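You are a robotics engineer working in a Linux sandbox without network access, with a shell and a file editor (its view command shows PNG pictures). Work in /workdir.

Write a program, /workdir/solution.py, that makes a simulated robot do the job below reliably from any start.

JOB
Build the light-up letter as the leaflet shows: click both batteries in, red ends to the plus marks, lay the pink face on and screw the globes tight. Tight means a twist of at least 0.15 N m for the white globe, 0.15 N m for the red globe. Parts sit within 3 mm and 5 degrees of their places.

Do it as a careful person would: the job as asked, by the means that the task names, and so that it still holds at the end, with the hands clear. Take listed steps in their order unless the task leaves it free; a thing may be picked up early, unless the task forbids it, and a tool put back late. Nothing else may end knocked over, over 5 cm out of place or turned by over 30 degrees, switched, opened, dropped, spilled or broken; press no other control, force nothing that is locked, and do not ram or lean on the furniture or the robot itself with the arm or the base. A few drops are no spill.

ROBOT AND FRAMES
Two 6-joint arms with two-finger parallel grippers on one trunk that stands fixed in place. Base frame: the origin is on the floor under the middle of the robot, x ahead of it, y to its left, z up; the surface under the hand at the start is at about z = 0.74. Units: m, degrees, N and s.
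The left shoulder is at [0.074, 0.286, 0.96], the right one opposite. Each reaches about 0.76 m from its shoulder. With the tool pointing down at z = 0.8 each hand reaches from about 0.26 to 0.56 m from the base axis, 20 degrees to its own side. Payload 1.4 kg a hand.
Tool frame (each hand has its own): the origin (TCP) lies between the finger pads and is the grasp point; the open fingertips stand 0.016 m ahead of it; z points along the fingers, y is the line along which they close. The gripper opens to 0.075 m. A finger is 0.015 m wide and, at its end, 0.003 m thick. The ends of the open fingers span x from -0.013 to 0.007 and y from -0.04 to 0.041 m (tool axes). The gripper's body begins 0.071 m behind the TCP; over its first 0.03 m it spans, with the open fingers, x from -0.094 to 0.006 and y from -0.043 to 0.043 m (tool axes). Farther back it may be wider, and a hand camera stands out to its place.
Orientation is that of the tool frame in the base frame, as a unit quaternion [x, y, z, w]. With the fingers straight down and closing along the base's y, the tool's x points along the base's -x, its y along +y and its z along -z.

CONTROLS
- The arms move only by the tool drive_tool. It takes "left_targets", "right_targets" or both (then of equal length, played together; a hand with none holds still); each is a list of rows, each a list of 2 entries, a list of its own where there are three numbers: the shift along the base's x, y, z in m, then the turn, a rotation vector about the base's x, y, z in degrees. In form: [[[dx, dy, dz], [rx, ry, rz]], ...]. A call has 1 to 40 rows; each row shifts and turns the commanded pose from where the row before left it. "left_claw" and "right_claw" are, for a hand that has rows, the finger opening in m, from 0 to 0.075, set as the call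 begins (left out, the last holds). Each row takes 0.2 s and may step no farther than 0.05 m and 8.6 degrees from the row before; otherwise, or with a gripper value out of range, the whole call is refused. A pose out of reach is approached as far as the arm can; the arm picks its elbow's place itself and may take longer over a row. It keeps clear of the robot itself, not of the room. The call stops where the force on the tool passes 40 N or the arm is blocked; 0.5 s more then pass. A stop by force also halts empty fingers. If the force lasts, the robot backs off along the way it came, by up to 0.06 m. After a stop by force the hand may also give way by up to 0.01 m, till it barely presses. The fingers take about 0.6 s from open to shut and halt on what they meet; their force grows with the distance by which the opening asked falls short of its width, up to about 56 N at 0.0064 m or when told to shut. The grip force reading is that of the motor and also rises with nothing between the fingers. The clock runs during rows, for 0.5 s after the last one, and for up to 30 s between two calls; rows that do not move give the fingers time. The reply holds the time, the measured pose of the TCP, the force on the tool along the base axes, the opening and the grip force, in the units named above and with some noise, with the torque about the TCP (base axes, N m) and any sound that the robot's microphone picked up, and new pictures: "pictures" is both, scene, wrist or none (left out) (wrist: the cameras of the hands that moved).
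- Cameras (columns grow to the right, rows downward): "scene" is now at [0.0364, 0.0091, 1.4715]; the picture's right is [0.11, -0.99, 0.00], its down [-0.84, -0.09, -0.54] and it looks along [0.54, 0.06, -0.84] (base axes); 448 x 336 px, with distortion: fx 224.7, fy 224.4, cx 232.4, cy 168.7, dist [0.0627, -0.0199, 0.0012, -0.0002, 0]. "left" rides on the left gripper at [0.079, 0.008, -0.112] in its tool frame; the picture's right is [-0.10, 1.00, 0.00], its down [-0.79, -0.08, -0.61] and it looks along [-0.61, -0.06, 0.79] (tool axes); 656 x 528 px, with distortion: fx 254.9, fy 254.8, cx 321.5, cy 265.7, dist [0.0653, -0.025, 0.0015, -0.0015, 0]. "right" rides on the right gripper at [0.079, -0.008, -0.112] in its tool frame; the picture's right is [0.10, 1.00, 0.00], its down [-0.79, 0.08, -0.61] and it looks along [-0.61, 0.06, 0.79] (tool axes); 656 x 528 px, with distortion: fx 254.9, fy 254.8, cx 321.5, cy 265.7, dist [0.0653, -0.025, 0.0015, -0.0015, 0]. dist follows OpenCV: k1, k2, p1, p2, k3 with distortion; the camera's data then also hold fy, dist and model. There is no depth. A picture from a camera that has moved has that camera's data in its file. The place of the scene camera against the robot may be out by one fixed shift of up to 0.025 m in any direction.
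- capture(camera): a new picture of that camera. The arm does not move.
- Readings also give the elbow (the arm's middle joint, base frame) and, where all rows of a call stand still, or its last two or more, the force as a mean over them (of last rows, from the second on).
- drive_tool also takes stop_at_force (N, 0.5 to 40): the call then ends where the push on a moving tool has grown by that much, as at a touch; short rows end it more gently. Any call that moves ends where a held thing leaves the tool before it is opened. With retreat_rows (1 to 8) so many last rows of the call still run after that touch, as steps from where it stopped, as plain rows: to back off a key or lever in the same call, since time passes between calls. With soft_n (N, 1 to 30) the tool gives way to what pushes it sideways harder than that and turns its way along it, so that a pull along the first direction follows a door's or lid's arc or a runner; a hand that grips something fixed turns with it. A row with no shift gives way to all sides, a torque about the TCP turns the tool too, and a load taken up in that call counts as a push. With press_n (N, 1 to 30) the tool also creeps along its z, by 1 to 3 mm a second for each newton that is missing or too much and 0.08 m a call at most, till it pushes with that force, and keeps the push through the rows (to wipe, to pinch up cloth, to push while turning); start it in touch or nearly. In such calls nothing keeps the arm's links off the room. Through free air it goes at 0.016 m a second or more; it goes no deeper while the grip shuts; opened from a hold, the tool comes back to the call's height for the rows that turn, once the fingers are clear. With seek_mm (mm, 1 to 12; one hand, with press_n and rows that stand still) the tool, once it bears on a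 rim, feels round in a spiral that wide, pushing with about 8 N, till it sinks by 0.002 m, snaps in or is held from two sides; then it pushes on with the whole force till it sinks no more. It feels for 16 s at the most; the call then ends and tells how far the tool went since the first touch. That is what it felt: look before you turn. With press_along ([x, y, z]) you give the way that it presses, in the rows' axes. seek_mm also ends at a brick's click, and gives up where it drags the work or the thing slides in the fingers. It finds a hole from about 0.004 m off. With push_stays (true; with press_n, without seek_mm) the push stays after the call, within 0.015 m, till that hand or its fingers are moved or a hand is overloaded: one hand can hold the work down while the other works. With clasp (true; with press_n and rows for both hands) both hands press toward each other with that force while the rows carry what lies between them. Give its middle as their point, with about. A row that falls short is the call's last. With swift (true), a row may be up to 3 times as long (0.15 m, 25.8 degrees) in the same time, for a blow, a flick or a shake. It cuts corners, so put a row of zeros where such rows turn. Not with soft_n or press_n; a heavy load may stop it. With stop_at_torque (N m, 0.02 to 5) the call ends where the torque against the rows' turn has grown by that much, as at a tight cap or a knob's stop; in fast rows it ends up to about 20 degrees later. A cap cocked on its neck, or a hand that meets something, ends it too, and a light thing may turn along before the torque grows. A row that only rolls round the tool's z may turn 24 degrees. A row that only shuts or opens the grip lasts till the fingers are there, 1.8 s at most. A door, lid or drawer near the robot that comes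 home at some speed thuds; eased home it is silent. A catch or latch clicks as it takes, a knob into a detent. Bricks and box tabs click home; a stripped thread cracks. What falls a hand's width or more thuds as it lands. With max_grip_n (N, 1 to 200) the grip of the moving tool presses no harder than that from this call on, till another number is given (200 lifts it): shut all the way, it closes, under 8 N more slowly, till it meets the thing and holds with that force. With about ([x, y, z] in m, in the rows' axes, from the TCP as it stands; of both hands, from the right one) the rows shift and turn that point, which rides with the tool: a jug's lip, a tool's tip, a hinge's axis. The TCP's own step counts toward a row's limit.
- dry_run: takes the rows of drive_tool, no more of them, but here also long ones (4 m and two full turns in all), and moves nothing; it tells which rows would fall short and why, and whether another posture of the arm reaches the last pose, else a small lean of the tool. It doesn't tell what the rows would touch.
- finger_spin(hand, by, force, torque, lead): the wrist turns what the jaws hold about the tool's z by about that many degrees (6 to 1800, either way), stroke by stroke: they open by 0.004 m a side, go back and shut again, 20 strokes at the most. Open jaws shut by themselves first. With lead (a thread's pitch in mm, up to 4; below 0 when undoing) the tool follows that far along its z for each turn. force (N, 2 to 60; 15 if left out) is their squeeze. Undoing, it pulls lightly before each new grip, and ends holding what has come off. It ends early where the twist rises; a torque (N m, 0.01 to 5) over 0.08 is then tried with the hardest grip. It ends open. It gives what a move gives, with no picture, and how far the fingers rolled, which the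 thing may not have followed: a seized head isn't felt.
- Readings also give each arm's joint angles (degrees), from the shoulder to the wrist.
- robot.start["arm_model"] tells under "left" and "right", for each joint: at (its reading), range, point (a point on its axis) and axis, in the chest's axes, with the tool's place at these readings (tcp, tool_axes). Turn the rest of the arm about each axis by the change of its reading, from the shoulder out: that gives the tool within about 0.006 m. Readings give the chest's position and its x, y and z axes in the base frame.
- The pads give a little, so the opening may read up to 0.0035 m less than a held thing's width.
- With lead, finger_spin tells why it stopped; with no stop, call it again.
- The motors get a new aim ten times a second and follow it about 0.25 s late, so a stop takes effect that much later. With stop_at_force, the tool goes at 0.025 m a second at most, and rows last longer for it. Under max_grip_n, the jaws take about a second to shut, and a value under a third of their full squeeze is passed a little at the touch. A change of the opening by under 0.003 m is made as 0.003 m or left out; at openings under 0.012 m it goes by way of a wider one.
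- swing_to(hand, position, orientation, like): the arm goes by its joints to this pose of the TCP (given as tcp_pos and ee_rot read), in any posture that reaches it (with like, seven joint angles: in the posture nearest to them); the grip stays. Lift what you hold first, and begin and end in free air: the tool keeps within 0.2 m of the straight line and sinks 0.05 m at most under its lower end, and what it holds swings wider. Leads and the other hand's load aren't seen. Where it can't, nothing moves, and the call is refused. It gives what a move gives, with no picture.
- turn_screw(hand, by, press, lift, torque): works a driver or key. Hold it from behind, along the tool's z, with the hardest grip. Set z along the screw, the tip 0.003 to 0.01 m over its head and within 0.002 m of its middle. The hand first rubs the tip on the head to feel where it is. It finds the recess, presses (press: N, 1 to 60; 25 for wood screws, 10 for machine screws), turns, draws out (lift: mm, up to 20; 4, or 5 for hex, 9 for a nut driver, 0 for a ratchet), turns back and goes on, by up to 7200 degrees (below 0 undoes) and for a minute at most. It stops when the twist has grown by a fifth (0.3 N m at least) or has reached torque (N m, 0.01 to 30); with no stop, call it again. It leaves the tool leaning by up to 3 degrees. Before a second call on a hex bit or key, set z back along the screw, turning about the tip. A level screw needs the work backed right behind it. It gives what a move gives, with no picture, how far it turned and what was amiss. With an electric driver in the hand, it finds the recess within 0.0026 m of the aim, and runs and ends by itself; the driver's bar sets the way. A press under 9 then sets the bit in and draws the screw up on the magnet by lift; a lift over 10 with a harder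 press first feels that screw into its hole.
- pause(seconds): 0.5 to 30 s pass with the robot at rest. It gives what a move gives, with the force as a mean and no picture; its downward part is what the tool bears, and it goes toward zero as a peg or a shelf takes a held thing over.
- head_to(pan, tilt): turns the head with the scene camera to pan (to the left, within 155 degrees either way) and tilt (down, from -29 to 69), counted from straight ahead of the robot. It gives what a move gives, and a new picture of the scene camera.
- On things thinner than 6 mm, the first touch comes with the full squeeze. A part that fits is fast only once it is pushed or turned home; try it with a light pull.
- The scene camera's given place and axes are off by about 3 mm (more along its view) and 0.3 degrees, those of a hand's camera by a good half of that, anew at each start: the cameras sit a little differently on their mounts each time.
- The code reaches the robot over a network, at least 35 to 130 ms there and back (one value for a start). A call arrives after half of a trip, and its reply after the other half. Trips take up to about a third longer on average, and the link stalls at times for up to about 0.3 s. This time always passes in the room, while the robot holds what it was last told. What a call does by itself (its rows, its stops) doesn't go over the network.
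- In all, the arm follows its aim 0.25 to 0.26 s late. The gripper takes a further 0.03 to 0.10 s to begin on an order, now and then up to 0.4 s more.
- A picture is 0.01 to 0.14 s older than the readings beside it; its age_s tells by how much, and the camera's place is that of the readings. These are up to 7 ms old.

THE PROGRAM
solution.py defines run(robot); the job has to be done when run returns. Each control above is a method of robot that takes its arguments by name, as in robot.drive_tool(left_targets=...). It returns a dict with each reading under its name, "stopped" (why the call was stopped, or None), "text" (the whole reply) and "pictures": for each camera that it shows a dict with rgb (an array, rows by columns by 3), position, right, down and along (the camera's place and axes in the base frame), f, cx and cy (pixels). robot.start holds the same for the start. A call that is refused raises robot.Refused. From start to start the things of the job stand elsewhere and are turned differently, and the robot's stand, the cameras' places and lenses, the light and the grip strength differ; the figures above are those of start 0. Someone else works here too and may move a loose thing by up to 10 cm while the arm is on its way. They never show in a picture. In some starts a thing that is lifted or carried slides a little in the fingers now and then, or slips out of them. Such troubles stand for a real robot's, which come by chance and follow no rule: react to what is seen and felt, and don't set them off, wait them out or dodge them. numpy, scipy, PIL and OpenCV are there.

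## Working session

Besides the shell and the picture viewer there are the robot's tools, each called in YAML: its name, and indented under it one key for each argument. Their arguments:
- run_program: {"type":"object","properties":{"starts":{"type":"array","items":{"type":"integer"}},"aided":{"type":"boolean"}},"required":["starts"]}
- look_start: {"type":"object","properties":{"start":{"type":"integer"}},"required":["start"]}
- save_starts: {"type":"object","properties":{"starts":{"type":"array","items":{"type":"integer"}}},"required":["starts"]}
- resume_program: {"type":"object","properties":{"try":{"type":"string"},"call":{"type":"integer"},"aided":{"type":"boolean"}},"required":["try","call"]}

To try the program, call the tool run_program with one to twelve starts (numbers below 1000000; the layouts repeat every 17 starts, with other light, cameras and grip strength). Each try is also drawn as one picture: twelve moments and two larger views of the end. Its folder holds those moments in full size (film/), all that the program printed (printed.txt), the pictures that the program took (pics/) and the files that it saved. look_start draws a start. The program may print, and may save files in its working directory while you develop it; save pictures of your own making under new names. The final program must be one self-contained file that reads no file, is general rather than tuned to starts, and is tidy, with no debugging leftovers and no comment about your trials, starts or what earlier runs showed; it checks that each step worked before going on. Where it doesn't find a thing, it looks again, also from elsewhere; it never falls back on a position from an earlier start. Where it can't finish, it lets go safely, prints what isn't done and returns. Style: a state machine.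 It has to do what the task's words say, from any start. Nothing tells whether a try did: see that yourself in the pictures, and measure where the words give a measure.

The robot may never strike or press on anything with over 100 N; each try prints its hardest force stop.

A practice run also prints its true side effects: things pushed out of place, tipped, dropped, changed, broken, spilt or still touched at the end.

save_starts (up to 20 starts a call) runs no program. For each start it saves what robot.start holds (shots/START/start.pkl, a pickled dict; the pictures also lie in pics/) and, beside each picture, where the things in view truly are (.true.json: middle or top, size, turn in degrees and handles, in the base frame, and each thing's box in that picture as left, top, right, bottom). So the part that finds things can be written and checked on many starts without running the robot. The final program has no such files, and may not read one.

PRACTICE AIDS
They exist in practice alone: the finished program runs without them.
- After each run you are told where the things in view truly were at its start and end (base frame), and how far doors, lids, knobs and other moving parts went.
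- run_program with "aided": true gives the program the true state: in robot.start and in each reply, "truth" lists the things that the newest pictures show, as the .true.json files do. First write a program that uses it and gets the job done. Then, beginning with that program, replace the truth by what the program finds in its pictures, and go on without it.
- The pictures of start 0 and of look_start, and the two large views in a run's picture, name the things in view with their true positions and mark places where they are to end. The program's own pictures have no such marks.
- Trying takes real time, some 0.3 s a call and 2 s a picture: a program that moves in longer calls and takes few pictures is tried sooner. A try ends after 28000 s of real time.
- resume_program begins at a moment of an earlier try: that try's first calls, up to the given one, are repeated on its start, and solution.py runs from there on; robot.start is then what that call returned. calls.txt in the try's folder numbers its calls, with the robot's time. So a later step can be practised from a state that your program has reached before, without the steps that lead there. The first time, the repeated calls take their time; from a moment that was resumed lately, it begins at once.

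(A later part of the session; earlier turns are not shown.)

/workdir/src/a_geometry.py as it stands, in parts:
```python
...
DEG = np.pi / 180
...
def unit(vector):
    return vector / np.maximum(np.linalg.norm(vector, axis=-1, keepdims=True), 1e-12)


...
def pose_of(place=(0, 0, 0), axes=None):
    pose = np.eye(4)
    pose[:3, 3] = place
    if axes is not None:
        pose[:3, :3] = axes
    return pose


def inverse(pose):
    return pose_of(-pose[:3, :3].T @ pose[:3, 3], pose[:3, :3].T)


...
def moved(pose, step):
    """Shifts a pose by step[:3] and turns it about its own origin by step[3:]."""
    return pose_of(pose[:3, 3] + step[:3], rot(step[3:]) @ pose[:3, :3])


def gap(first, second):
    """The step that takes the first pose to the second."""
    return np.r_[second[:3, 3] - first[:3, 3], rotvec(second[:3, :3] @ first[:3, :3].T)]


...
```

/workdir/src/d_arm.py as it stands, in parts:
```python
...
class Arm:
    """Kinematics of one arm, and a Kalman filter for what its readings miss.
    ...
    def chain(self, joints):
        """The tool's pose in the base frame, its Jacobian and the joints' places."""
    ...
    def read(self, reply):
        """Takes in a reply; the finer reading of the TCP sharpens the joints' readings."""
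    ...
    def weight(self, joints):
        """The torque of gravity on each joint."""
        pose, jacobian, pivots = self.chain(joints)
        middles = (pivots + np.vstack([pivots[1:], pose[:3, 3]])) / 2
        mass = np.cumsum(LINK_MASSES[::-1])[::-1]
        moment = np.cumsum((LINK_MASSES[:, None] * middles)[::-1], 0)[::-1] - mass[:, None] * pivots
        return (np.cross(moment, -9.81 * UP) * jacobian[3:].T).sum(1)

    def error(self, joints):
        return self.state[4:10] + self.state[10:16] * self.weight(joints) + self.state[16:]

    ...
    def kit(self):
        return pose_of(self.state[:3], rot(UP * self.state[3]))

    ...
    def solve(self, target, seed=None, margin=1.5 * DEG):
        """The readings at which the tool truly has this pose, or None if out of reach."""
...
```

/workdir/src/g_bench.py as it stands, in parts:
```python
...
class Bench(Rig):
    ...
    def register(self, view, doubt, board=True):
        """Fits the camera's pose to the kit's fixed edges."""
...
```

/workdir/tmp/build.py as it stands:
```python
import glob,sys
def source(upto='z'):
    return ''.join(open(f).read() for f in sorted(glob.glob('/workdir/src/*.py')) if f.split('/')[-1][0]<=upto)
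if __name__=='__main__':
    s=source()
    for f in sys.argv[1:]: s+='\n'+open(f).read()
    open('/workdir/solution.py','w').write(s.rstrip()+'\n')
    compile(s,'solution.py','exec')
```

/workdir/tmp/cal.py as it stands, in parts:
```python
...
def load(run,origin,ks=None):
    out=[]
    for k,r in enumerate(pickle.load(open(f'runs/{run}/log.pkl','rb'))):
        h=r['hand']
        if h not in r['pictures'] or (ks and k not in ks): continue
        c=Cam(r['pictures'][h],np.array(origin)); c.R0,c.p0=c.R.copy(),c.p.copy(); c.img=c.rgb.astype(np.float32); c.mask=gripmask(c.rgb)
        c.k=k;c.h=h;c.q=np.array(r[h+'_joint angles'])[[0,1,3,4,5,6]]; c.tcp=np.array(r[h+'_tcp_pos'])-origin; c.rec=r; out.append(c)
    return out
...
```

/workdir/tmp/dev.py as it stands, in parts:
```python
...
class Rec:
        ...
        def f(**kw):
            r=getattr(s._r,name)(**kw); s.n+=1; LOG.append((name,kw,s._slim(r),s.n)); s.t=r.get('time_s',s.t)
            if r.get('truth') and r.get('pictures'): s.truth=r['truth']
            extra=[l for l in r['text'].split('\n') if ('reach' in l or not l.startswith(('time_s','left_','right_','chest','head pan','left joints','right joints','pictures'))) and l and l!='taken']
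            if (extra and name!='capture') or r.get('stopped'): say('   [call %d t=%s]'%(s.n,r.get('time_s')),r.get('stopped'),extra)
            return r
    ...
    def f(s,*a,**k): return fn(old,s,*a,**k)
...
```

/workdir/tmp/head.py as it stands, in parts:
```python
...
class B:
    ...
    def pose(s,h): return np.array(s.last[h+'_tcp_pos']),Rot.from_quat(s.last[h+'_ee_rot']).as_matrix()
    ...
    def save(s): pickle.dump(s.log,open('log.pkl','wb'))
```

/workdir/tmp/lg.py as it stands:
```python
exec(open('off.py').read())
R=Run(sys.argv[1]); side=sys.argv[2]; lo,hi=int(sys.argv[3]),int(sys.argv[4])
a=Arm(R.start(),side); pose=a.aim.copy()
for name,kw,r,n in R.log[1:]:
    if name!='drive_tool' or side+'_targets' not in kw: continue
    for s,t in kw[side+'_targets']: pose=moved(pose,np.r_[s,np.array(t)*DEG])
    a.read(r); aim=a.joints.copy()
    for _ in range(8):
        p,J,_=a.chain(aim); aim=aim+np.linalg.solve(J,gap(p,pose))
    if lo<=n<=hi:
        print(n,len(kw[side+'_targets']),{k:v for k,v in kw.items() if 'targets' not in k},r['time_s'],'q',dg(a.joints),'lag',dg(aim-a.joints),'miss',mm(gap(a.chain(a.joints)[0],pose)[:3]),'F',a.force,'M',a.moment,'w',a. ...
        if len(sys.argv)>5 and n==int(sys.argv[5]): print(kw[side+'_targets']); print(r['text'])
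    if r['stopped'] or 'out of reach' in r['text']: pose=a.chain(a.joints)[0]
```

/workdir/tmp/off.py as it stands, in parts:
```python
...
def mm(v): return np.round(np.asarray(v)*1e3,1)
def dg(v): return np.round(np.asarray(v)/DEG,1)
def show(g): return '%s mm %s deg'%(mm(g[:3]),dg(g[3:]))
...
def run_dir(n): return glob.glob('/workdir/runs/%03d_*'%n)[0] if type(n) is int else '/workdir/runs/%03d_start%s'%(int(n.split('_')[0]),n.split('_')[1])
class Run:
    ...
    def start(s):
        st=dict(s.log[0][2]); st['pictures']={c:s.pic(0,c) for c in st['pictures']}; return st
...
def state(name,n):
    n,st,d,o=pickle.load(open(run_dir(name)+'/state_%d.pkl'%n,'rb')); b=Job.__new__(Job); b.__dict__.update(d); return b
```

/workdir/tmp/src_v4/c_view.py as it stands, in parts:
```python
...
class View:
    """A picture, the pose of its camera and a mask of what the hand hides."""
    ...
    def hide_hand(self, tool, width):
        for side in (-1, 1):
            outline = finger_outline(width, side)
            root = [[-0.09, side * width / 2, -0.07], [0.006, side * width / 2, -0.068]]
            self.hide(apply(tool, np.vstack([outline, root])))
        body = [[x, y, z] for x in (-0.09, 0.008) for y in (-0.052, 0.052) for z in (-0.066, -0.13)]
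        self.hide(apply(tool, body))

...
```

```bash
cd /workdir/runs/035_start134; ls; python3 - <<'E'
import cv2,numpy as np
ims=[cv2.imread('x_%s_left.png'%t)[100:400,170:490] for t in ('0','1','2','31','32','4')]
ims=[cv2.resize(i,None,fx=1.5,fy=1.5) for i in ims]
cv2.imwrite('/workdir/tmp/a.png',np.vstack([np.hstack(ims[:3]),np.hstack(ims[3:])]))
E
```

```text
calls.txt
film
film.png
log.pkl
pics
printed.txt
solution.py
trace.txt
views.pkl
x_0_left.png
x_0_scene.png
x_1_left.png
x_1_scene.png
x_2_left.png
x_2_scene.png
x_30_left.png
x_30_scene.png
x_31_left.png
x_31_scene.png
x_32_left.png
x_32_scene.png
x_4_left.png
x_4_scene.png
x_5_left.png
x_5_scene.png
```

View /workdir/tmp/a.png

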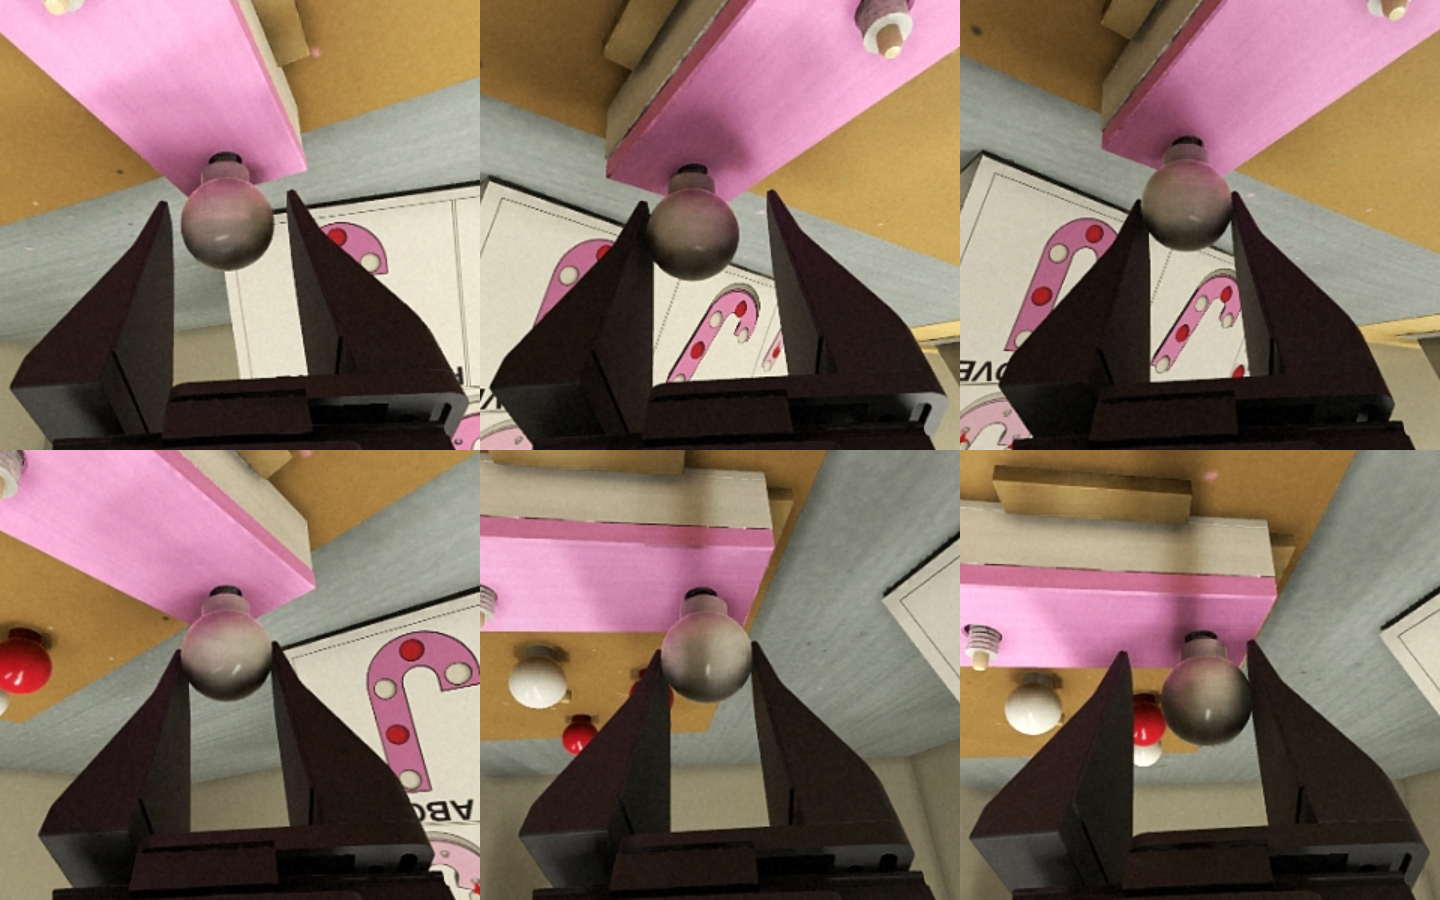

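```bash
cd /workdir/tmp; cat > t51.py <<'E'
exec(open('off.py').read())
b=state('34_134',119); a=b.arms['left']
log=pickle.load(open(run_dir(35)+'/log.pkl','rb'))
last=None
for name,kw,r,n in log[1:]:
    a.read(r)
    if not r['pictures']: continue
    p=dict(r['pictures']['left']); p['rgb']=cv2.imdecode(p['rgb'],1); v=View(p)
    best=None
    for dz in (0,-.015,-.03,-.04):
        t=a.tool(); t=moved(t,np.r_[dz*np.array([.55,-.2,1]),0,0,0])
        v.pose=t@a.mount; v.hidden[:]=0; v.hide_hand(t,a.width)
        for _ in range(2):
            m=b.register(v,np.diag(np.r_[[.008]*3,[2*DEG]*3]**2)); v.pose=m.pose
        if best is None or m.inliers>best.inliers: best=m
    tool=best.pose@inverse(a.mount)
    q=a.joints.copy()
    for _ in range(10):
        P,J,_=a.chain(q); q=q+np.linalg.solve(J,gap(P,a.kit@tool))
    print(n,best.inliers,'%.2f'%best.share,'true',mm(tool[:3,3]),'model',mm(a.tool()[:3,3]),'rot',dg(gap(a.tool(),tool)[3:]),'q',dg(a.joints),'true-model',dg(q-a.joints-a.error(a.joints)),'F',a.force,'M',a.moment, 'tau',np.round(a.chain(a.joints)[1].T@np.r_[a.force,a.moment],2))
E
python3 t51.py
```

```text
120 55 0.93 true [157.8 -51.7  64.9] model [157.8 -52.2  64.8] rot [-0.  -0.2  0. ] q [19.  54.2 65.  26.5 87.3 -2.6] true-model [-0.  -0.2  0.5 -0.4  0.1 -0. ] F [ 0.38 -0.12  0.09] M [-0.02  0.01  0.  ] tau [-0.01 -0.1  -0.14 -0.09 -0.02  0.01]
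122 94 0.92 true [154.9 -50.2  60.9] model [160.  -54.4  66.8] rot [0.5 0.7 0.2] q [ 23.4  67.9  36.6  56.  114.2  58.3] true-model [-0.1 -1.2  3.6 -1.5  0.1  0. ] F [-8.96  4.12 -1.11] M [-0.04 -0.12  0.03] tau [-0.5   1.86  2.57  2.26  0.14 -0.31]
124 97 0.94 true [159.5 -53.3  71.4] model [165.3 -57.1  73.3] rot [0.1 0.  0.1] q [ 23.5  69.1  32.9  57.5 114.5  58.4] true-model [-0.1 -3.5  7.3 -3.7  0.1  0. ] F [-3.74  2.29  0.05] M [-0.01 -0.03  0.01] tau [-0.52  0.51  0.93  0.98  0.16 -0.16]
126 76 0.95 true [160.7 -53.4  72. ] model [159.5 -53.9  71. ] rot [-0.2 -0.2 -0.1] q [20.8 55.9 59.9 32.  97.8 16.8] true-model [-0.1 -0.1 -0.  -0.1 -0.2 -0.2] F [ 6.74 -2.73  3.57] M [-0.13  0.29  0.02] tau [ 0.14 -2.72 -3.01 -1.75 -0.21  0.22]
128 92 0.95 true [160.  -51.2  72.2] model [159.7 -54.1  72. ] rot [-0.2  0.1  0.1] q [ 17.2  54.9  62.   29.8  75.9 -20.6] true-model [-0.4 -0.1  0.2 -0.  -0.4 -0.2] F [ 0.91 -0.24  1.33] M [-0.14  0.15 -0.01] tau [-0.04 -0.76 -0.62 -0.24 -0.16  0.09]
130 136 0.91 true [160.4 -51.2  70. ] model [185.2 -61.1 100.2] rot [ 1.3  5.2 -0. ] q [ 14.7  69.5  27.4  57.3  59.3 -62.5] true-model [-0.4 -3.2 12.  -3.2 -0.2 -0.4] F [-7.45  1.86  2.83] M [-0.1   0.69  0.05] tau [ 0.4  -0.24  1.17  2.11 -0.54  0.75]
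132 123 0.85 true [152.4 -46.7  54.8] model [162.8 -52.7  58.4] rot [ 0.2  0.3 -0.1] q [ 14.7  72.1  30.1  59.4  60.1 -63.2] true-model [-0.3 -5.3 11.3 -5.3  0.  -0.5] F [-5.63  0.76 -1.96] M [-0.07 -0.04 -0.03] tau [ 0.71  1.85  1.82  1.36 -0.17  0.21]
133 126 0.88 true [152.2 -46.4  55.1] model [162.9 -52.6  58.5] rot [0.2 0.3 0. ] q [ 14.7  72.1  30.1  59.4  60.1 -63.2] true-model [-0.3 -5.7 12.  -5.8  0.  -0.4] F [-5.35  1.   -2.01] M [-0.08 -0.04  0.  ] tau [ 0.49  1.85  1.78  1.31 -0.12  0.22]
```

```bash
cd /workdir/tmp; cat > t52.py <<'E'
exec(open('off.py').read())
name,side=sys.argv[1:3]
R=Run(name); st=R.start(); a=Arm(st,side)
sh=[t for t in st['truth'] if 'shell' in t['name']][0]; kit=pose_of(np.array(sh['centre'])-[.0515,0,.024])
print(mm(kit[:3,3]))
for n,d in sorted(R.views.items()):
    if d['side']!=side or not d['placed']: continue
    a.read(R.calls[n][2]); q=a.joints.copy()
    for _ in range(10):
        P,J,_=a.chain(q); q=q+np.linalg.solve(J,gap(P,kit@d['tool']))
    print(n,'q',dg(a.joints),'err',dg(q-a.joints),show(gap(a.chain(a.joints)[0],kit@d['tool'])))
E
python3 t52.py 34_134 left | head -50
```

```text
[444.5 160.  749. ]
3 q [-2.1 28.5 76.1 73.7 90.2  0.2] err [ 1.   3.3 -4.2  4.5  2.1  3.2] [-1.6 -2.6 -1.1] mm [2.  3.6 2.2] deg
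5 q [ 11.   23.4  97.8  36.   71.  -41.7] err [ 0.5  3.3 -4.1  4.7  2.7  2.9] [-2.2  2.7 -8.1] mm [2.4 4.4 3. ] deg
7 q [ 13.5  24.8 102.1  26.1  98.7  22.4] err [ 0.3  3.3 -4.2  5.   2.4  2.7] [-0.2  2.8 -7.3] mm [1.9 3.3 3.1] deg
17 q [ 43.2  36.2  86.6  38.  101.1  39.2] err [-0.8  3.3 -4.9  5.4  2.4  1.5] [ 7.8 10.1 -5.2] mm [3.7 1.3 3. ] deg
19 q [ 43.4  42.9  90.4  28.2 101.1  39.4] err [-0.7  3.1 -4.8  5.6  2.4  1.5] [ 6.8  9.7 -5.4] mm [3.8 1.3 2.8] deg
26 q [22.7 41.9 80.5 23.6 99.1 17.8] err [ 0.2  3.8 -5.9  6.3  2.4  2.3] [ 0.5  3.3 -9.6] mm [2.2 3.2 3. ] deg
30 q [22.6 47.3 81.4 18.3 98.9 17.6] err [ 0.1  3.6 -5.8  6.5  2.4  2.3] [ 0.2  4.3 -9.3] mm [2.3 3.2 3.1] deg
35 q [21.6 52.8 67.6 33.9 95.8 17.9] err [ 0.2  4.5 -7.5  7.2  2.4  2.4] [-0.2  3.3 -7.9] mm [2.6 3.2 2.9] deg
38 q [45.2 54.6 53.6 60.2 94.9 42.4] err [-0.7  5.4 -9.4  8.   2.5  1.5] [ 7.6 10.2 -4.4] mm [4.3 1.1 2.6] deg
40 q [45.5 58.5 60.3 50.1 94.7 43. ] err [-0.7  4.5 -8.   7.4  2.5  1.6] [ 7.4 10.2 -4.2] mm [4.3 1.1 2.6] deg
47 q [25.6 36.1 88.3 33.6 96.7 21.9] err [ 0.   3.6 -5.2  5.6  2.4  2.2] [ 1.8  5.  -6.6] mm [3.  2.7 2.8] deg
51 q [25.3 39.9 91.9 26.  96.3 21.9] err [ 0.1  3.5 -5.3  5.9  2.4  2.2] [ 1.7  4.7 -6.2] mm [3.  2.7 2.8] deg
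56 q [23.9 45.7 80.3 39.3 92.4 21.4] err [ 0.1  4.  -6.4  6.5  2.5  2.4] [ 1.7  4.5 -5. ] mm [3.3 2.8 2.7] deg
59 q [ -9.8  33.   92.   41.1  86.2 -11.7] err [ 1.5  3.  -4.1  5.   2.5  3.7] [-3.2 -6.7 -3.9] mm [1.1 4.3 2.7] deg
61 q [ -9.8  39.1  96.   30.3  86.2 -12. ] err [ 1.5  2.8 -4.2  5.4  2.6  3.7] [-3.4 -7.  -3.9] mm [1.  4.3 2.7] deg
68 q [24.1 41.2 78.6 46.9 91.5 21.7] err [ 0.1  4.  -6.3  6.2  2.5  2.3] [ 1.9  4.5 -4.1] mm [3.4 2.7 2.6] deg
72 q [24.1 43.3 80.1 43.1 91.6 21.7] err [ 0.1  3.9 -6.2  6.3  2.5  2.3] [ 1.6  4.5 -4.2] mm [3.4 2.7 2.6] deg
77 q [24.  42.6 79.4 44.5 91.7 21.7] err [ 0.1  4.  -6.2  6.2  2.5  2.3] [ 1.5  4.3 -4.4] mm [3.4 2.7 2.6] deg
80 q [39.8 55.1 55.  34.7 87.6 -2.5] err [ -0.6   5.9 -10.3   8.7   2.3   1.8] [  6.2   9.6 -11.6] mm [3.6 2.8 3.4] deg
94 q [21.  53.3 57.9 36.2 98.1 17.2] err [ 0.3  5.7 -9.8  8.5  2.4  2.4] [ 0.2  1.8 -9.5] mm [2.2 3.3 2.9] deg
98 q [20.9 55.6 59.1 33.8 98.7 17.5] err [ 0.3  5.6 -9.7  8.4  2.5  2.5] [ 0.1  2.3 -9.6] mm [2.3 3.3 3. ] deg
100 q [20.9 56.7 60.5 31.5 98.5 17.5] err [  0.4   5.7 -10.3   8.8   2.4   2.4] [ 1.3  1.3 -8. ] mm [2.2 3.2 2.9] deg
113 q [18.9 50.3 56.2 38.6 86.8 -2.2] err [  0.5   6.  -10.2   8.6   2.6   2.6] [ -0.4   1.  -11. ] mm [2.2 4.  3.1] deg
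117 q [19.  52.7 60.2 33.  87.4 -2.6] err [ 0.5  5.4 -9.3  8.3  2.6  2.6] [ -0.6   1.  -10.4] mm [2.2 3.9 3.1] deg
162 q [19.2 53.1 65.4 27.7 87.8 -1.9] err [ 0.3  4.8 -8.3  7.8  2.6  2.5] [  0.1   3.1 -10.2] mm [2.2 3.8 3.3] deg
185 q [26.5 44.6 67.8 63.4 87.9 -2.1] err [-0.   4.6 -7.5  6.8  2.6  1.7] [ 2.7  5.9 -0.6] mm [4.  2.4 1.8] deg
189 q [26.8 46.7 69.9 59.9 87.5 -1.6] err [ 0.1  4.5 -7.3  6.7  2.5  1.7] [ 2.3  5.  -0.9] mm [4.  2.4 1.7] deg
222 q [26.5 46.5 71.6 57.5 87.5 -2.6] err [ 0.1  4.4 -7.1  6.6  2.5  1.8] [ 1.9  5.  -1.4] mm [3.9 2.5 1.8] deg
225 q [34.1 54.3 49.8 51.5 87.4 -2.6] err [ -0.3   7.2 -12.5   9.6   2.3   1.7] [ 3.9  7.5 -8.1] mm [3.6 2.7 2.8] deg
227 q [34.4 57.2 59.7 39.  87.4 -2.9] err [ -0.2   5.8 -10.1   8.5   2.3   1.7] [ 3.9  6.4 -8. ] mm [3.6 2.6 2.6] deg
234 q [ 13.5  19.5 107.5  30.6  94.7  17.8] err [ 0.8  3.5 -4.   4.5  2.4  2.5] [-0.1 -0.2 -6.6] mm [2.3 3.3 2.4] deg
237 q [ 12.8  23.  111.5  22.8  94.7  18. ] err [ 0.7  3.4 -4.2  4.8  2.5  2.5] [ 0.2  0.3 -6.4] mm [2.2 3.3 2.5] deg
239 q [ 12.9  24.8 113.   19.9  94.8  18. ] err [ 0.9  3.4 -4.6  5.1  2.6  2.9] [ 1.  -0.9 -5.2] mm [2.2 3.2 2.7] deg
273 q [11.4 38.7 85.1 51.8 87.4 -1.9] err [ 0.8  4.  -6.1  6.   2.6  2.4] [ 0.5  0.3 -0.8] mm [3.3 3.4 1.8] deg
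276 q [32.8 56.3 51.5 29.4 87.2 -1.6] err [ -0.1   7.4 -13.2  10.2   2.4   2. ] [  4.9   5.  -13.9] mm [2.8 3.5 3.2] deg
279 q [33.2 60.  59.8 17.5 87.1 -2.5] err [ -0.1   6.1 -11.    9.3   2.4   2. ] [  4.7   4.1 -13.6] mm [2.8 3.5 3.1] deg
286 q [ 25.3  29.6  98.3  13.  101.7  17. ] err [ 0.2  3.5 -4.8  5.2  1.8  1.4] [  2.1   2.2 -10.4] mm [2.1 3.1 2.1] deg
290 q [ 25.4  33.5 101.7   5.7 102.3  18. ] err [-0.1  3.3 -4.6  5.2  1.8  1.5] [  2.7   4.1 -10.5] mm [2.  2.9 2.3] deg
292 q [ 25.8  33.5 101.2   6.2 102.6  18. ] err [-0.1  3.2 -4.5  5.1  1.7  1.4] [  2.6   3.8 -10.3] mm [2.  2.9 2.2] deg
294 q [ 25.6  35.4 102.8   3.3 102.5  18.1] err [ 0.   3.1 -4.8  5.3  1.8  1.5] [ 3.4  2.4 -8.5] mm [1.8 2.7 2.2] deg
328 q [22.4 54.5 55.8 56.  86.8 -3. ] err [  0.1   6.  -10.4   8.6   2.3   1.6] [ 0.3  4.7 -4.5] mm [3.4 3.2 1.9] deg
353 q [23.  31.2 95.2 49.7 87.5 -2.7] err [-0.2  3.8 -5.3  5.2  2.3  1.7] [ 3.8  5.7 -1. ] mm [3.5 2.6 2. ] deg
386 q [22.6 32.1 96.1 47.7 87.6 -2.8] err [-0.2  3.7 -5.2  5.3  2.4  1.8] [ 3.3  5.8 -1. ] mm [3.6 2.6 2. ] deg
390 q [22.5 30.3 91.1 54.  87.6 -2.8] err [-0.   3.9 -5.4  5.2  2.3  1.8] [ 3.4  4.6 -1.4] mm [3.5 2.6 1.9] deg
392 q [ 22.7  21.  104.8  40.8  87.6  -2.7] err [-0.3  3.5 -4.   4.4  2.2  1.5] [ 2.3  7.  -4.1] mm [3.2 2.8 2.2] deg
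396 q [ 23.   23.  108.6  34.6  87.6  -2.4] err [-0.4  3.3 -4.   4.5  2.1  1.4] [ 2.2  7.2 -3.8] mm [3.1 2.8 2.2] deg
409 q [ 23.6  22.9 109.3  34.1  88.3  -2.7] err [-0.2  3.3 -4.   4.4  2.2  1.5] [ 1.9  6.2 -4. ] mm [3.2 2.7 2.1] deg
```

```bash
cd /workdir/tmp; cat > t53.py <<'E'
exec(open('off.py').read())
for s in range(124,136):
    R=Run('34_%d'%s); st=R.start()
    sh=[t for t in st['truth'] if 'shell' in t['name']][0]; kit=pose_of(np.array(sh['centre'])-[.0515,0,.024])
    ns=sorted(int(f.split('_')[-1][:-4]) for f in glob.glob(R.dir+'/state_*.pkl'))
    b=state('34_%d'%s,[n for n in ns if n>90][0])
    for side in ('left','right'):
        a=Arm(st,side); E=[];Q=[];G=[]
        for n,d in sorted(R.views.items()):
            if d['side']!=side or not d['placed']: continue
            a.read(R.calls[n][2]); q=a.joints.copy()
            for _ in range(10):
                P,J,_=a.chain(q); q=q+np.linalg.solve(J,gap(P,kit@d['tool']))
            E.append(q-a.joints); Q.append(a.joints); G.append(gap(a.chain(a.joints)[0],kit@d['tool']))
        E,Q,G=map(np.array,(E,Q,G)); o=np.argsort(Q[:,2]); A=b.arms[side]
        print(s,side[0],'kit off',mm(A.state[:3]-kit[:3,3]),'zero',dg(A.state[4:10]),'| elbow err',' '.join('%.0f:%.1f'%(Q[k,2]/DEG,E[k,2]/DEG) for k in o[[0,len(o)//4,len(o)//2,-1]]),'| pos',mm(np.median(G[:,:3],0)),'rot',dg(np.median(G[:,3:],0)))
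E
python3 t53.py
```

```text
124 l kit off [-5.4  1.7 -1.8] zero [ 0.1 -0.2 -0.1  0.5 -0.  -6.3] | elbow err 54:-3.3 64:-2.2 81:-2.1 109:-1.1 | pos [ 1.2  5.4 -1.8] rot [ 2.   0.9 -6. ]
124 r kit off [ 10.5 -12.    1.6] zero [-0.2 -0.7 -0.4 -0.8  3.2 -1.8] | elbow err 43:0.3 62:0.7 72:0.4 126:0.4 | pos [ 0.8  3.3 -0.7] rot [-2.5 -2.6  1.3]
125 l kit off [ 1.  -6.  -2.9] zero [-0.2 -0.9  0.  -2.1 -2.2 -0.7] | elbow err 46:4.0 58:4.0 70:2.6 106:2.6 | pos [-1.1  1.1 -1.4] rot [-2.2 -0.1 -0. ]
125 r kit off [10.  -4.8 -1.2] zero [ 0.1 -0.3 -0.3 -1.9  2.2 -0.9] | elbow err 40:4.0 59:3.3 65:0.8 118:1.3 | pos [-0.3  3.4 -1. ] rot [-1.2 -2.4  0.6]
126 l kit off [ 6.   1.5 -1.5] zero [-0.1 -1.2  0.3 -2.2  0.3  0.6] | elbow err 23:9.9 48:3.8 71:3.7 107:2.0 | pos [-0.7 -1.4  0.7] rot [-0.5 -1.6  0.7]
126 r kit off [-7.2  1.9 -3.5] zero [ 0.1  0.1 -0.1  1.8  1.1 -1. ] | elbow err 31:-9.3 52:-5.9 60:-3.6 102:-4.1 | pos [  2.8  -9.9 -13.1] rot [-3.5  1.5  0.9]
127 l kit off [-4.  -0.3 -0.4] zero [-0.1 -0.7 -0.3  0.4 -0.2  0.5] | elbow err 43:-0.8 48:-0.6 62:-0.3 93:-0.5 | pos [-0.4  2.8 -2.9] rot [0.1 0.8 0.4]
127 r kit off [-3.7  1.7 -2.5] zero [ 0.  -0.2  0.  -0.  -0.5 -0.7] | elbow err 36:-0.8 52:-2.6 59:-1.9 116:-0.2 | pos [ 0.1 -2.7 -2.7] rot [-0.4  1.   0.4]
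128 l kit off [ 7.  -5.6 -1.6] zero [ 0.  -0.8 -0.4 -1.9 -0.3  3.1] | elbow err 41:6.6 45:6.4 85:3.5 103:2.9 | pos [-2.  -0.8  0.2] rot [-1.5 -1.   3.6]
128 r kit off [-11.    1.4   0.8] zero [ 0.3 -0.5 -0.3  2.2  0.8  2.2] | elbow err 37:-10.8 62:-4.7 83:-2.8 134:-1.9 | pos [ 0.3 -6.3 -3.9] rot [-1.5  2.  -2.5]
129 l kit off [ 6.4 -1.1 -3.2] zero [ 0.  -0.5  0.  -2.3  1.4  1.9] | elbow err 47:3.7 52:3.6 93:2.3 131:1.6 | pos [ 0.  -0.3 -0.8] rot [-0.1 -1.7  1.9]
129 r kit off [ 1.7  1.7 -0.7] zero [-0.  -0.5  0.1 -1.2 -0.6  1.2] | elbow err 37:1.6 62:1.5 81:1.1 128:1.1 | pos [-1.6  1.3 -1.4] rot [ 1.   0.  -1.7]
130 l kit off [-4.2 -3.8 -1.2] zero [-0.  -0.5 -0.1  0.3 -0.2  1.7] | elbow err 82:0.3 83:0.3 111:0.3 132:-0.4 | pos [-0.6  5.4 -3. ] rot [0.4 0.9 2. ]
130 r kit off [-1.6  5.  -0.8] zero [-0.1 -0.4 -0.1 -0.7 -2.5 -0.4] | elbow err 61:2.1 82:1.8 101:1.3 135:0.8 | pos [-3. -1. -2.] rot [ 2.   1.3 -0.3]
131 l kit off [ 2.3  2.  -1.1] zero [ 0.1 -0.6 -0.4 -0.2  1.9  1.3] | elbow err 48:0.1 51:0.2 88:0.4 105:0.3 | pos [-0.3  1.3 -1.5] rot [ 1.4 -0.8  1.4]
131 r kit off [-0.8 -2.2 -1.7] zero [ 0.  -0.4  0.1 -0.3  1.6  1. ] | elbow err 32:-3.4 58:-0.9 78:-0.1 132:0.1 | pos [ 0.8 -1.5 -2.1] rot [-1.4 -0.3 -1.3]
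132 l kit off [2.4 0.7 0.4] zero [-0.1 -0.8 -0.2 -0.4  0.2 -1.8] | elbow err 35:0.7 67:0.9 94:0.5 122:0.8 | pos [-0.2  0.7 -0.2] rot [ 0.3 -0.5 -1.6]
132 r kit off [-4.9 -2.6 -0.3] zero [ 0.1 -0.2 -0.3  1.6  1.1 -0.8] | elbow err 26:-41.2 64:-3.1 74:-2.0 124:-1.4 | pos [ 3.  -5.3 -1.9] rot [-2.4  0.6  0.5]
133 l kit off [-8.  -5.1 -0.4] zero [ 0.  -0.7 -0.1  1.3 -1.6  1. ] | elbow err 39:-4.8 54:-0.5 65:-1.8 97:-4.3 | pos [-1.1  5.6 -4.7] rot [-0.6  2.5  0.6]
133 r kit off [19.2  5.4  0.2] zero [ 0.1  0.1 -1.6 -3.5  0.5  1.7] | elbow err 23:23.0 49:9.8 53:3.3 84:5.9 | pos [-6.   5.4  2. ] rot [ 2.1 -2.6 -2.4]
134 l kit off [-16.6   6.8   2.6] zero [ 0.1 -0.9  0.5  3.4  2.5  2.4] | elbow err 50:-12.5 60:-8.0 81:-5.9 113:-4.6 | pos [ 1.8  4.3 -6.2] rot [3.  2.9 2.6]
134 r kit off [-1.3 -3.6 -3.8] zero [ 0.1 -0.1 -0.3  1.3  2.8  0.6] | elbow err 32:-8.4 57:-4.7 64:-4.5 103:-2.6 | pos [ 2.3 -5.  -6.4] rot [-3.5  0.4 -2. ]
135 l kit off [ 9.9  3.7 -1.3] zero [ 0.  -0.6 -0.3 -1.8  1.9 -1.4] | elbow err 41:3.0 45:2.8 89:1.7 113:1.9 | pos [-0.8 -2.9 -0.6] rot [ 0.6 -2.3 -1.4]
135 r kit off [ 9.8 -2.4 -0.2] zero [ 0.1 -0.7 -0.3 -2.   1.4  2. ] | elbow err 47:5.8 82:3.2 99:2.1 134:2.2 | pos [-1.7  3.5  0.4] rot [-0.2 -2.2 -2.3]
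```

```bash
cd /workdir/tmp; cat > t54.py <<'E'
exec(open('off.py').read())
rows=[]
for d in sorted(glob.glob('/workdir/runs/03[0-4]_*')):
    nm='%d_%s'%(int(d.split('/')[-1][:3]),d.split('start')[1])
    try: R=Run(nm); st=R.start()
    except Exception as e: continue
    if 'truth' not in st: continue
    sh=[t for t in st['truth'] if 'shell' in t['name']][0]; kit=np.array(sh['centre'])-[.0515,0,.024]
    ns=sorted(int(f.split('_')[-1][:-4]) for f in glob.glob(R.dir+'/state_*.pkl'))
    if not [n for n in ns if n>90]: continue
    b=state(nm,[n for n in ns if n>90][0])
    for side in ('left','right'):
        a=Arm(st,side); pose=a.aim.copy(); A=b.arms[side]; off=A.state[:3]-kit
        e0=A.chain(A.zero+A.state[4:10]+A.state[10:16]*A.weight(A.zero))[0][:3,3]-A.rest[:3,3]
        e1=A.chain(A.zero+A.state[4:10])[0][:3,3]-A.rest[:3,3]
        if d.split('/')[-1][:3]=='034': print(nm,side[0],mm(off),mm(e0),mm(e1),dg(A.zero[:1]))
        for name,kw,r,n in R.log[1:]:
            if name!='drive_tool' or side+'_targets' not in kw: continue
            T=kw[side+'_targets']
            for s,t in T: pose=moved(pose,np.r_[s,np.array(t)*DEG])
            a.read(r); aim=a.joints.copy()
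            for _ in range(8):
                p,J,_=a.chain(aim); aim=aim+np.linalg.solve(J,gap(p,pose))
            if r['stopped'] or 'out of reach' in r['text']: pose=a.chain(a.joints)[0]; continue
            if len(T)>=9 and np.dot(T[-1][1],T[-2][1])<0 and np.dot(T[-3][1],T[-2][1])<0:
                p,J,P=a.chain(aim); u=unit(P[3]-P[1])
                rows.append((int(nm.split('_')[1]),side=='left',-off@u*1e3,*(aim/DEG),*((aim-a.joints)/DEG)))
np.save('t54.npy',np.array(rows))
E
python3 t54.py; python3 - <<'E'
import numpy as np
np.set_printoptions(precision=1,suppress=True,linewidth=200)
A=np.load('/workdir/tmp/t54.npy')
E=(20,26,32,38,45,55,70,90,140)
print('   ',E)
for lo,hi in ((-30,-14),(-14,-8),(-8,-4),(-4,4),(4,8),(8,14),(14,30)):
    B=A[(A[:,2]>=lo)&(A[:,2]<hi)]
    print(lo,hi,'  '.join('%5.1f(%2d)'%(C[:,11].mean() if len(C) else np.nan,len(C)) for C in (B[(B[:,5]>=a)&(B[:,5]<b)] for a,b in zip(E,E[1:]))))
E
```

```text
34_124 l [-5.4  1.7 -1.8] [-2.6  7.2 -1.5] [-1.5  6.   1.7] [42.8]
34_124 r [ 10.5 -12.    1.6] [ 7.1 -9.5  0.4] [ 8. -9.  3.] [23.2]
34_125 l [ 1.  -6.  -2.9] [ 3.1 -7.3 -1.1] [ 4.7 -8.3  4.3] [30.5]
34_125 r [10.  -4.8 -1.2] [ 2.4 -9.6 -0. ] [  3.2 -10.4   2.8] [-38.1]
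34_126 l [ 6.   1.5 -1.5] [ 6. -2. -1.] [ 7.5 -2.9  3.3] [29.2]
34_126 r [-7.2  1.9 -3.5] [-4.6 -8.7 -3.6] [-3.8 -7.8  0.2] [41.2]
34_127 l [-4.  -0.3 -0.4] [-1.8  0.6  0.9] [-0.6 -0.3  5. ] [32.]
34_127 r [-3.7  1.7 -2.5] [-0.5  1.8 -2. ] [0.7 0.7 0.6] [-37.6]
34_128 l [ 7.  -5.6 -1.6] [ 5.  -8.4 -0.2] [ 6.2 -9.8  5.3] [43.5]
34_128 r [-11.    1.4   0.8] [-7.6  7.3  2.1] [-6.9  6.6  4.6] [-43.6]
34_129 l [ 6.4 -1.1 -3.2] [ 8.5 -3.3 -4. ] [ 9.5 -4.2  0.8] [39.8]
34_129 r [ 1.7  1.7 -0.7] [ 2.8  3.3 -1.6] [4.2 3.7 1.2] [13.5]
34_130 l [-4.2 -3.8 -1.2] [-2.  -0.1 -2. ] [-1.4 -0.9  3.4] [43.4]
34_130 r [-1.6  5.  -0.8] [ 0.9  6.8 -1.1] [2.3 7.  2. ] [6.]
34_131 l [ 2.3  2.  -1.1] [ 3.9  2.4 -1.2] [5.1 1.1 3.6] [43.8]
34_131 r [-0.8 -2.2 -1.7] [ 0.1 -3.9 -1.6] [ 1.2 -3.8  1.4] [7.5]
34_132 l [2.4 0.7 0.4] [1.6 1.8 0.8] [2.6 1.1 4.6] [31.9]
34_132 r [-4.9 -2.6 -0.3] [-4.4 -6.9 -0.1] [-3.4 -6.2  2.6] [31.7]
34_133 l [-8.  -5.1 -0.4] [-7.9 -2.9  0.8] [-6.4 -3.5  5.4] [18.4]
34_133 r [19.2  5.4  0.2] [ 16.3 -10.2   1.8] [ 16.9 -10.7   4.8] [-32.3]
34_134 l [-16.6   6.8   2.6] [-12.5  13.2   1. ] [-11.   12.3   3.9] [29.3]
34_134 r [-1.3 -3.6 -3.8] [-1.1 -9.4 -2.6] [ 0.2 -8.4  1.3] [31.9]
34_135 l [ 9.9  3.7 -1.3] [ 8.8 -0.5 -2.2] [ 9.8 -1.7  3.2] [46.9]
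34_135 r [ 9.8 -2.4 -0.2] [ 8.3 -2.  -0.2] [ 9.3 -1.9  1.9] [2.8]
    (20, 26, 32, 38, 45, 55, 70, 90, 140)
-30 -14   nan( 0)    nan( 0)    nan( 0)   -5.9( 2)   -2.5( 9)   -0.1( 5)   -1.2(10)    nan( 0)
-14 -8   nan( 0)    nan( 0)    nan( 0)   -0.3( 1)   -0.1(18)   -0.2( 6)    0.0(25)    0.1(38)
-8 -4   nan( 0)    nan( 0)    0.8( 3)   -0.1( 4)   -0.0(34)   -0.1(44)   -0.2(72)   -0.1(48)
-4 4   nan( 0)    nan( 0)   -0.3( 5)    0.0(22)    0.0(134)   -0.1(215)   -0.1(131)   -0.1(119)
4 8   nan( 0)    nan( 0)    0.1( 7)   -0.0(13)   -0.5(24)   -0.1(60)   -0.2(51)   -0.1(42)
8 14   nan( 0)    nan( 0)   -0.6( 1)    0.1( 4)   -0.2(10)    0.0(30)   -0.1(38)   -0.1(44)
14 30   nan( 0)    nan( 0)    nan( 0)    nan( 0)    nan( 0)    0.1(25)   -0.1(24)   -0.1(26)
```

```bash
cd /workdir/tmp; grep -n "^==\|!!" ../runs/034_start133/trace.txt | sed -n '50,100p' | cut -c1-120 | awk '{printf "%s; ", $0} END{print ""}' | cut -c1-2500; python3 lg.py 34_133 right 0 345 | cut -c1-150 | awk '$2>=9' | tail -32
```

```text
238:== reach_globe 220 t=459.2 ; 243:== screw 227 t=475.1 ; 261:== check_globe 257 t=561.9 ; 264:== choose 258 t=562.7 ; 265:== make_plan 258 t=562.7 ; 266:== approach 258 t=562.7 red1 right lean 38 b 21 cost 2.8; 269:== pick 261 t=570.8 ; 277:== carry 267 t=581.2 ; 283:== start_thread 274 t=594.1 ; 289:== reach_globe 279 t=602.8 ; 296:== screw 287 t=621.3 ; 314:== check_globe 317 t=706.2 ; 318:== choose 318 t=707.0 ; 319:== make_plan 318 t=707.0 ; 320:== approach 318 t=707.0 red3 right lean 20 b 13 cost 1.0; 323:== pick 321 t=714.7 ; 331:== carry 329 t=730.2 ; 337:== start_thread 336 t=744.1 ; 343:== reach_globe 341 t=753.4 ; 356:== screw 350 t=774.3 ; 358:!!  Setback('the globe is not on its post'); 359:== recover 352 t=779.7 ; 365:== choose 356 t=783.7 ; 366:== search 356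 t=783.7 ; 421:!!  Setback('a red globe or its place was not found'); 422:== recover 382 t=826.8 ; 426:!!  Setback('the arm was stopped: out of reach'); 427:== recover 384 t=828.6 ; 435:== choose 387 t=830.9 ; 436:== search 387 t=830.9 ; 438:!!  Setback('the arm was stopped: out of reach'); 439:== give_up 388 t=832.1 ; 442:== finish 390 t=833.9 ; 
146 12 {'right_claw': 0.055} 293.3 q [20.7 45.6 66.  51.8 89.5 -1.7] lag [ 0.1  0.8 -0.9  0.5  0.   0. ] miss [ 0.5  1.3 -2.1] F [-1.5 -1.3  1.5] M [0
148 13 {} 297.5 q [20.9 49.3 74.8 39.4 90.1 -1.9] lag [-0.1  0.4 -0.6  0.4 -0.4 -0.4] miss [ 0.7  0.2 -0.4] F [-1.2  0.8  0.1] M [ 0.   -0.03 -0.01] w
150 10 {} 300.9 q [20.6 52.  76.6 35.  89.5 -2.3] lag [-0.   0.6 -0.4  0.1 -0.2 -0.4] miss [-0.5 -0.2 -3.6] F [-0.85  0.25  0.68] M [-0.03  0.02 -0.01
157 11 {} 312.1 q [ 41.2  59.9  48.6  56.4  82.2 -23.1] lag [-0.1  0.5 -1.   0.8 -0.4 -0.2] miss [0.1 0.6 0.6] F [-0.3 -1.4  0. ] M [0.   0.02 0.04] w
161 19 {} 320.1 q [ 43.4  69.5  32.7  71.7 106.2  57.2] lag [-0.   2.   0.   0.8 -0.1  0.4] miss [ -6.6  -5.9 -17.8] F [-5.5 -6.6  3.4] M [-0.09  0.15
164 20 {} 327.0 q [-19.3   2.6 104.2  67.3  86.3 -20.9] lag [-0.1  0.9 -1.1  1.1 -0.4 -0.4] miss [0.8 0.2 0.8] F [-1.1  2.  -1.4] M [-0.05 -0.04 -0.05
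203 13 {'right_claw': 0.055} 430.8 q [14.7 41.8 78.4 25.2 89.7 -2. ] lag [ 0.1  1.2 -2.1  1.1 -0.5 -0.3] miss [ 3.8  2.9 -0.7] F [-8.4 -1.7  0. ] M [-
205 13 {} 435.0 q [15.  48.2 83.8 13.3 90.2 -1.6] lag [-0.2  0.5 -1.4  1.6 -0.8 -0.5] miss [0.9 0.2 1. ] F [ 0.1  0.2 -0.2] M [0.02 0.03 0.04] w 0.055
207 10 {} 438.5 q [14.9 51.3 84.5  9.4 90.  -1.9] lag [-0.3  0.9 -1.3  1.5 -1.  -0.5] miss [-0.5 -0.8 -3.3] F [-0.29  0.27  1.14] M [-0.03  0.01 -0.02
212 12 {} 447.0 q [ 46.6  59.2  46.3  40.9  77.4 -17.9] lag [ 0.   2.4 -4.8  3.5 -0.7 -0.6] miss [-0.6  2.1 -1.2] F [-8.6 -8.7 -1.1] M [ 0.04 -0.02 -0
214 11 {} 450.6 q [ 47.   61.7  50.1  34.7  77.3 -17.5] lag [-0.1  1.2 -3.   2.5 -0.6 -0.6] miss [0.6 0.5 1.3] F [-1.9 -0.9 -0.1] M [ 0.04 -0.05  0.03
218 12 {} 457.1 q [ 53.2  67.7  41.1  42.7 110.   27.3] lag [-0.3  2.7 -0.6  3.4 -1.2 -0.3] miss [-11.2 -15.  -27.9] F [-6.5 -9.7  4.2] M [ 0.24 -0.09
221 23 {} 464.6 q [-19.5   2.8 102.7  69.   86.2 -21.4] lag [-0.   1.1 -1.2  1.2 -0.6 -0.3] miss [1.  1.2 0.6] F [-2.1  1.3 -2. ] M [-0.01 -0.05 -0.08
260 15 {'right_claw': 0.055} 570.0 q [21.5 46.9 69.3 29.4 89.7 -2.2] lag [-0.1  1.6 -2.9  1.8 -0.8 -0.4] miss [ 3.5  2.9 -0.2] F [-7.6 -2.6 -0.7] M [ 
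262 13 {} 574.1 q [21.6 52.7 74.8 17.8 89.9 -2.3] lag [-0.1  0.7 -2.3  2.3 -1.  -0.4] miss [1.6 1.8 2.5] F [ 0.3  0.5 -0.2] M [-0.01  0.02  0.02] w 0.
264 10 {} 577.6 q [21.6 55.3 75.9 14.  89.9 -2.2] lag [-0.2  1.3 -1.9  1.9 -1.3 -0.3] miss [-0.8  1.  -4.5] F [-2.35 -0.76  1.12] M [ 0.   -0.02 -0.02
271 12 {} 588.6 q [ 34.   58.3  56.8  32.4  74.4 -21.3] lag [-0.1  1.5 -3.9  3.3 -0.6 -0.7] miss [1.3 1.7 3. ] F [-8.4 -4.4  0. ] M [ 0.05 -0.06  0.  
272 9 {} 591.0 q [ 34.1  58.6  56.   33.2  74.5 -21.6] lag [-0.1  1.6 -4.   3.1 -0.6 -0.5] miss [1.8 2.2 3. ] F [ 3.5  2.9 -0.4] M [ 0.02  0.01 -0.03]
273 9 {} 593.3 q [ 34.1  58.5  55.8  33.2  74.6 -21.4] lag [-0.1  1.9 -4.   3.2 -0.7 -0.6] miss [1.  1.9 0.7] F [ 0.9  0.3 -1.1] M [ 0.    0.01 -0.02]
277 16 {} 600.8 q [ 42.1  73.8  30.7  57.  117.1  42.1] lag [-0.3  1.3 -0.9  1.  -1.1 -0.2] miss [-3.  -3.  -9.5] F [-5.1 -5.1  1.2] M [ 0.08 -0.05  0
280 21 {} 607.7 q [-19.4   3.5 101.4  69.7  86.4 -21. ] lag [-0.1  1.2 -1.3  1.6 -1.  -0.8] miss [0.4 1.8 0.7] F [-2.4  1.9 -0.7] M [-0.04  0.01 -0.06
320 11 {'right_claw': 0.055} 713.9 q [12.8 40.3 74.8 48.6 89.8 -2.2] lag [-0.   1.6 -2.5  1.9 -1.1 -0.5] miss [ 1.6  2.8 -1.4] F [0.9 0.5 1. ] M [-0.0
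322 13 {} 718.2 q [13.  46.  80.8 37.  90.2 -2.1] lag [-0.3  0.9 -2.   1.9 -1.4 -0.8] miss [1.  1.1 1.2] F [-7.2 -2.1  0.4] M [ 0.07 -0.06  0.01] w 0.
323 9 {} 720.6 q [12.8 45.4 81.9 36.3 89.8 -2.4] lag [-0.2  1.2 -2.2  2.1 -1.4 -0.7] miss [0.8 2.1 0.1] F [ 0.4 -0.8  0.5] M [-0.03  0.03  0.04] w 0.0
324 9 {} 723.0 q [12.9 45.5 82.2 36.  89.7 -2.4] lag [-0.3  1.1 -2.4  2.2 -1.4 -0.6] miss [1.3 1.8 1.4] F [ 0.3  0.5 -0.4] M [ 0.01 -0.02  0.  ] w 0.0
326 10 {} 726.4 q [12.9 48.2 83.9 31.6 89.7 -2.4] lag [-0.3  1.5 -2.   2.  -1.5 -0.6] miss [-0.6  1.3 -3.5] F [-0.97 -0.44  1.29] M [-0.02  0.04  0.02
331 11 {} 734.8 q [ 48.8  56.7  45.2  62.1  81.9 -22.4] lag [-0.2  4.1 -7.3  5.  -1.  -1. ] miss [ 0.9  1.4 -2.7] F [-5.5 -7.2 -1.3] M [0.02 0.05 0.06
333 12 {} 738.6 q [ 49.1  58.4  50.7  54.9  81.7 -22.6] lag [-0.2  2.8 -5.3  4.  -1.  -1. ] miss [ 0.7  0.9 -0.4] F [3.7 3.5 0.4] M [0.01 0.   0.05] w
334 9 {} 741.0 q [ 49.   59.3  49.6  55.7  81.9 -22.8] lag [-0.2  2.7 -5.6  4.2 -1.1 -1. ] miss [0.6 2.  1.4] F [-0.7 -0.5  0. ] M [-0.01  0.    0.01]
335 9 {} 743.4 q [ 49.   59.3  49.4  55.9  81.8 -23. ] lag [-0.1  3.  -6.1  4.4 -1.  -0.8] miss [0.7 2.5 0.8] F [-1.5 -0.2 -0.2] M [-0.04  0.01 -0.02]
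339 20 {} 751.4 q [ 51.3  78.   19.8  83.3 106.7  62.5] lag [-0.1 -2.6  4.7 -4.2 -0.5 -1. ] miss [3.9 5.1 1.4] F [2.8 3.1 0. ] M [0.4  0.04 0.02] w 0.
342 22 {} 758.5 q [-19.4   4.3 100.1  70.4  86.5 -21. ] lag [-0.2  1.4 -1.6  1.8 -1.4 -1.1] miss [0.9 2.3 0.7] F [-2.9  1.9 -2.1] M [-0.04 -0.03 -0.09
```

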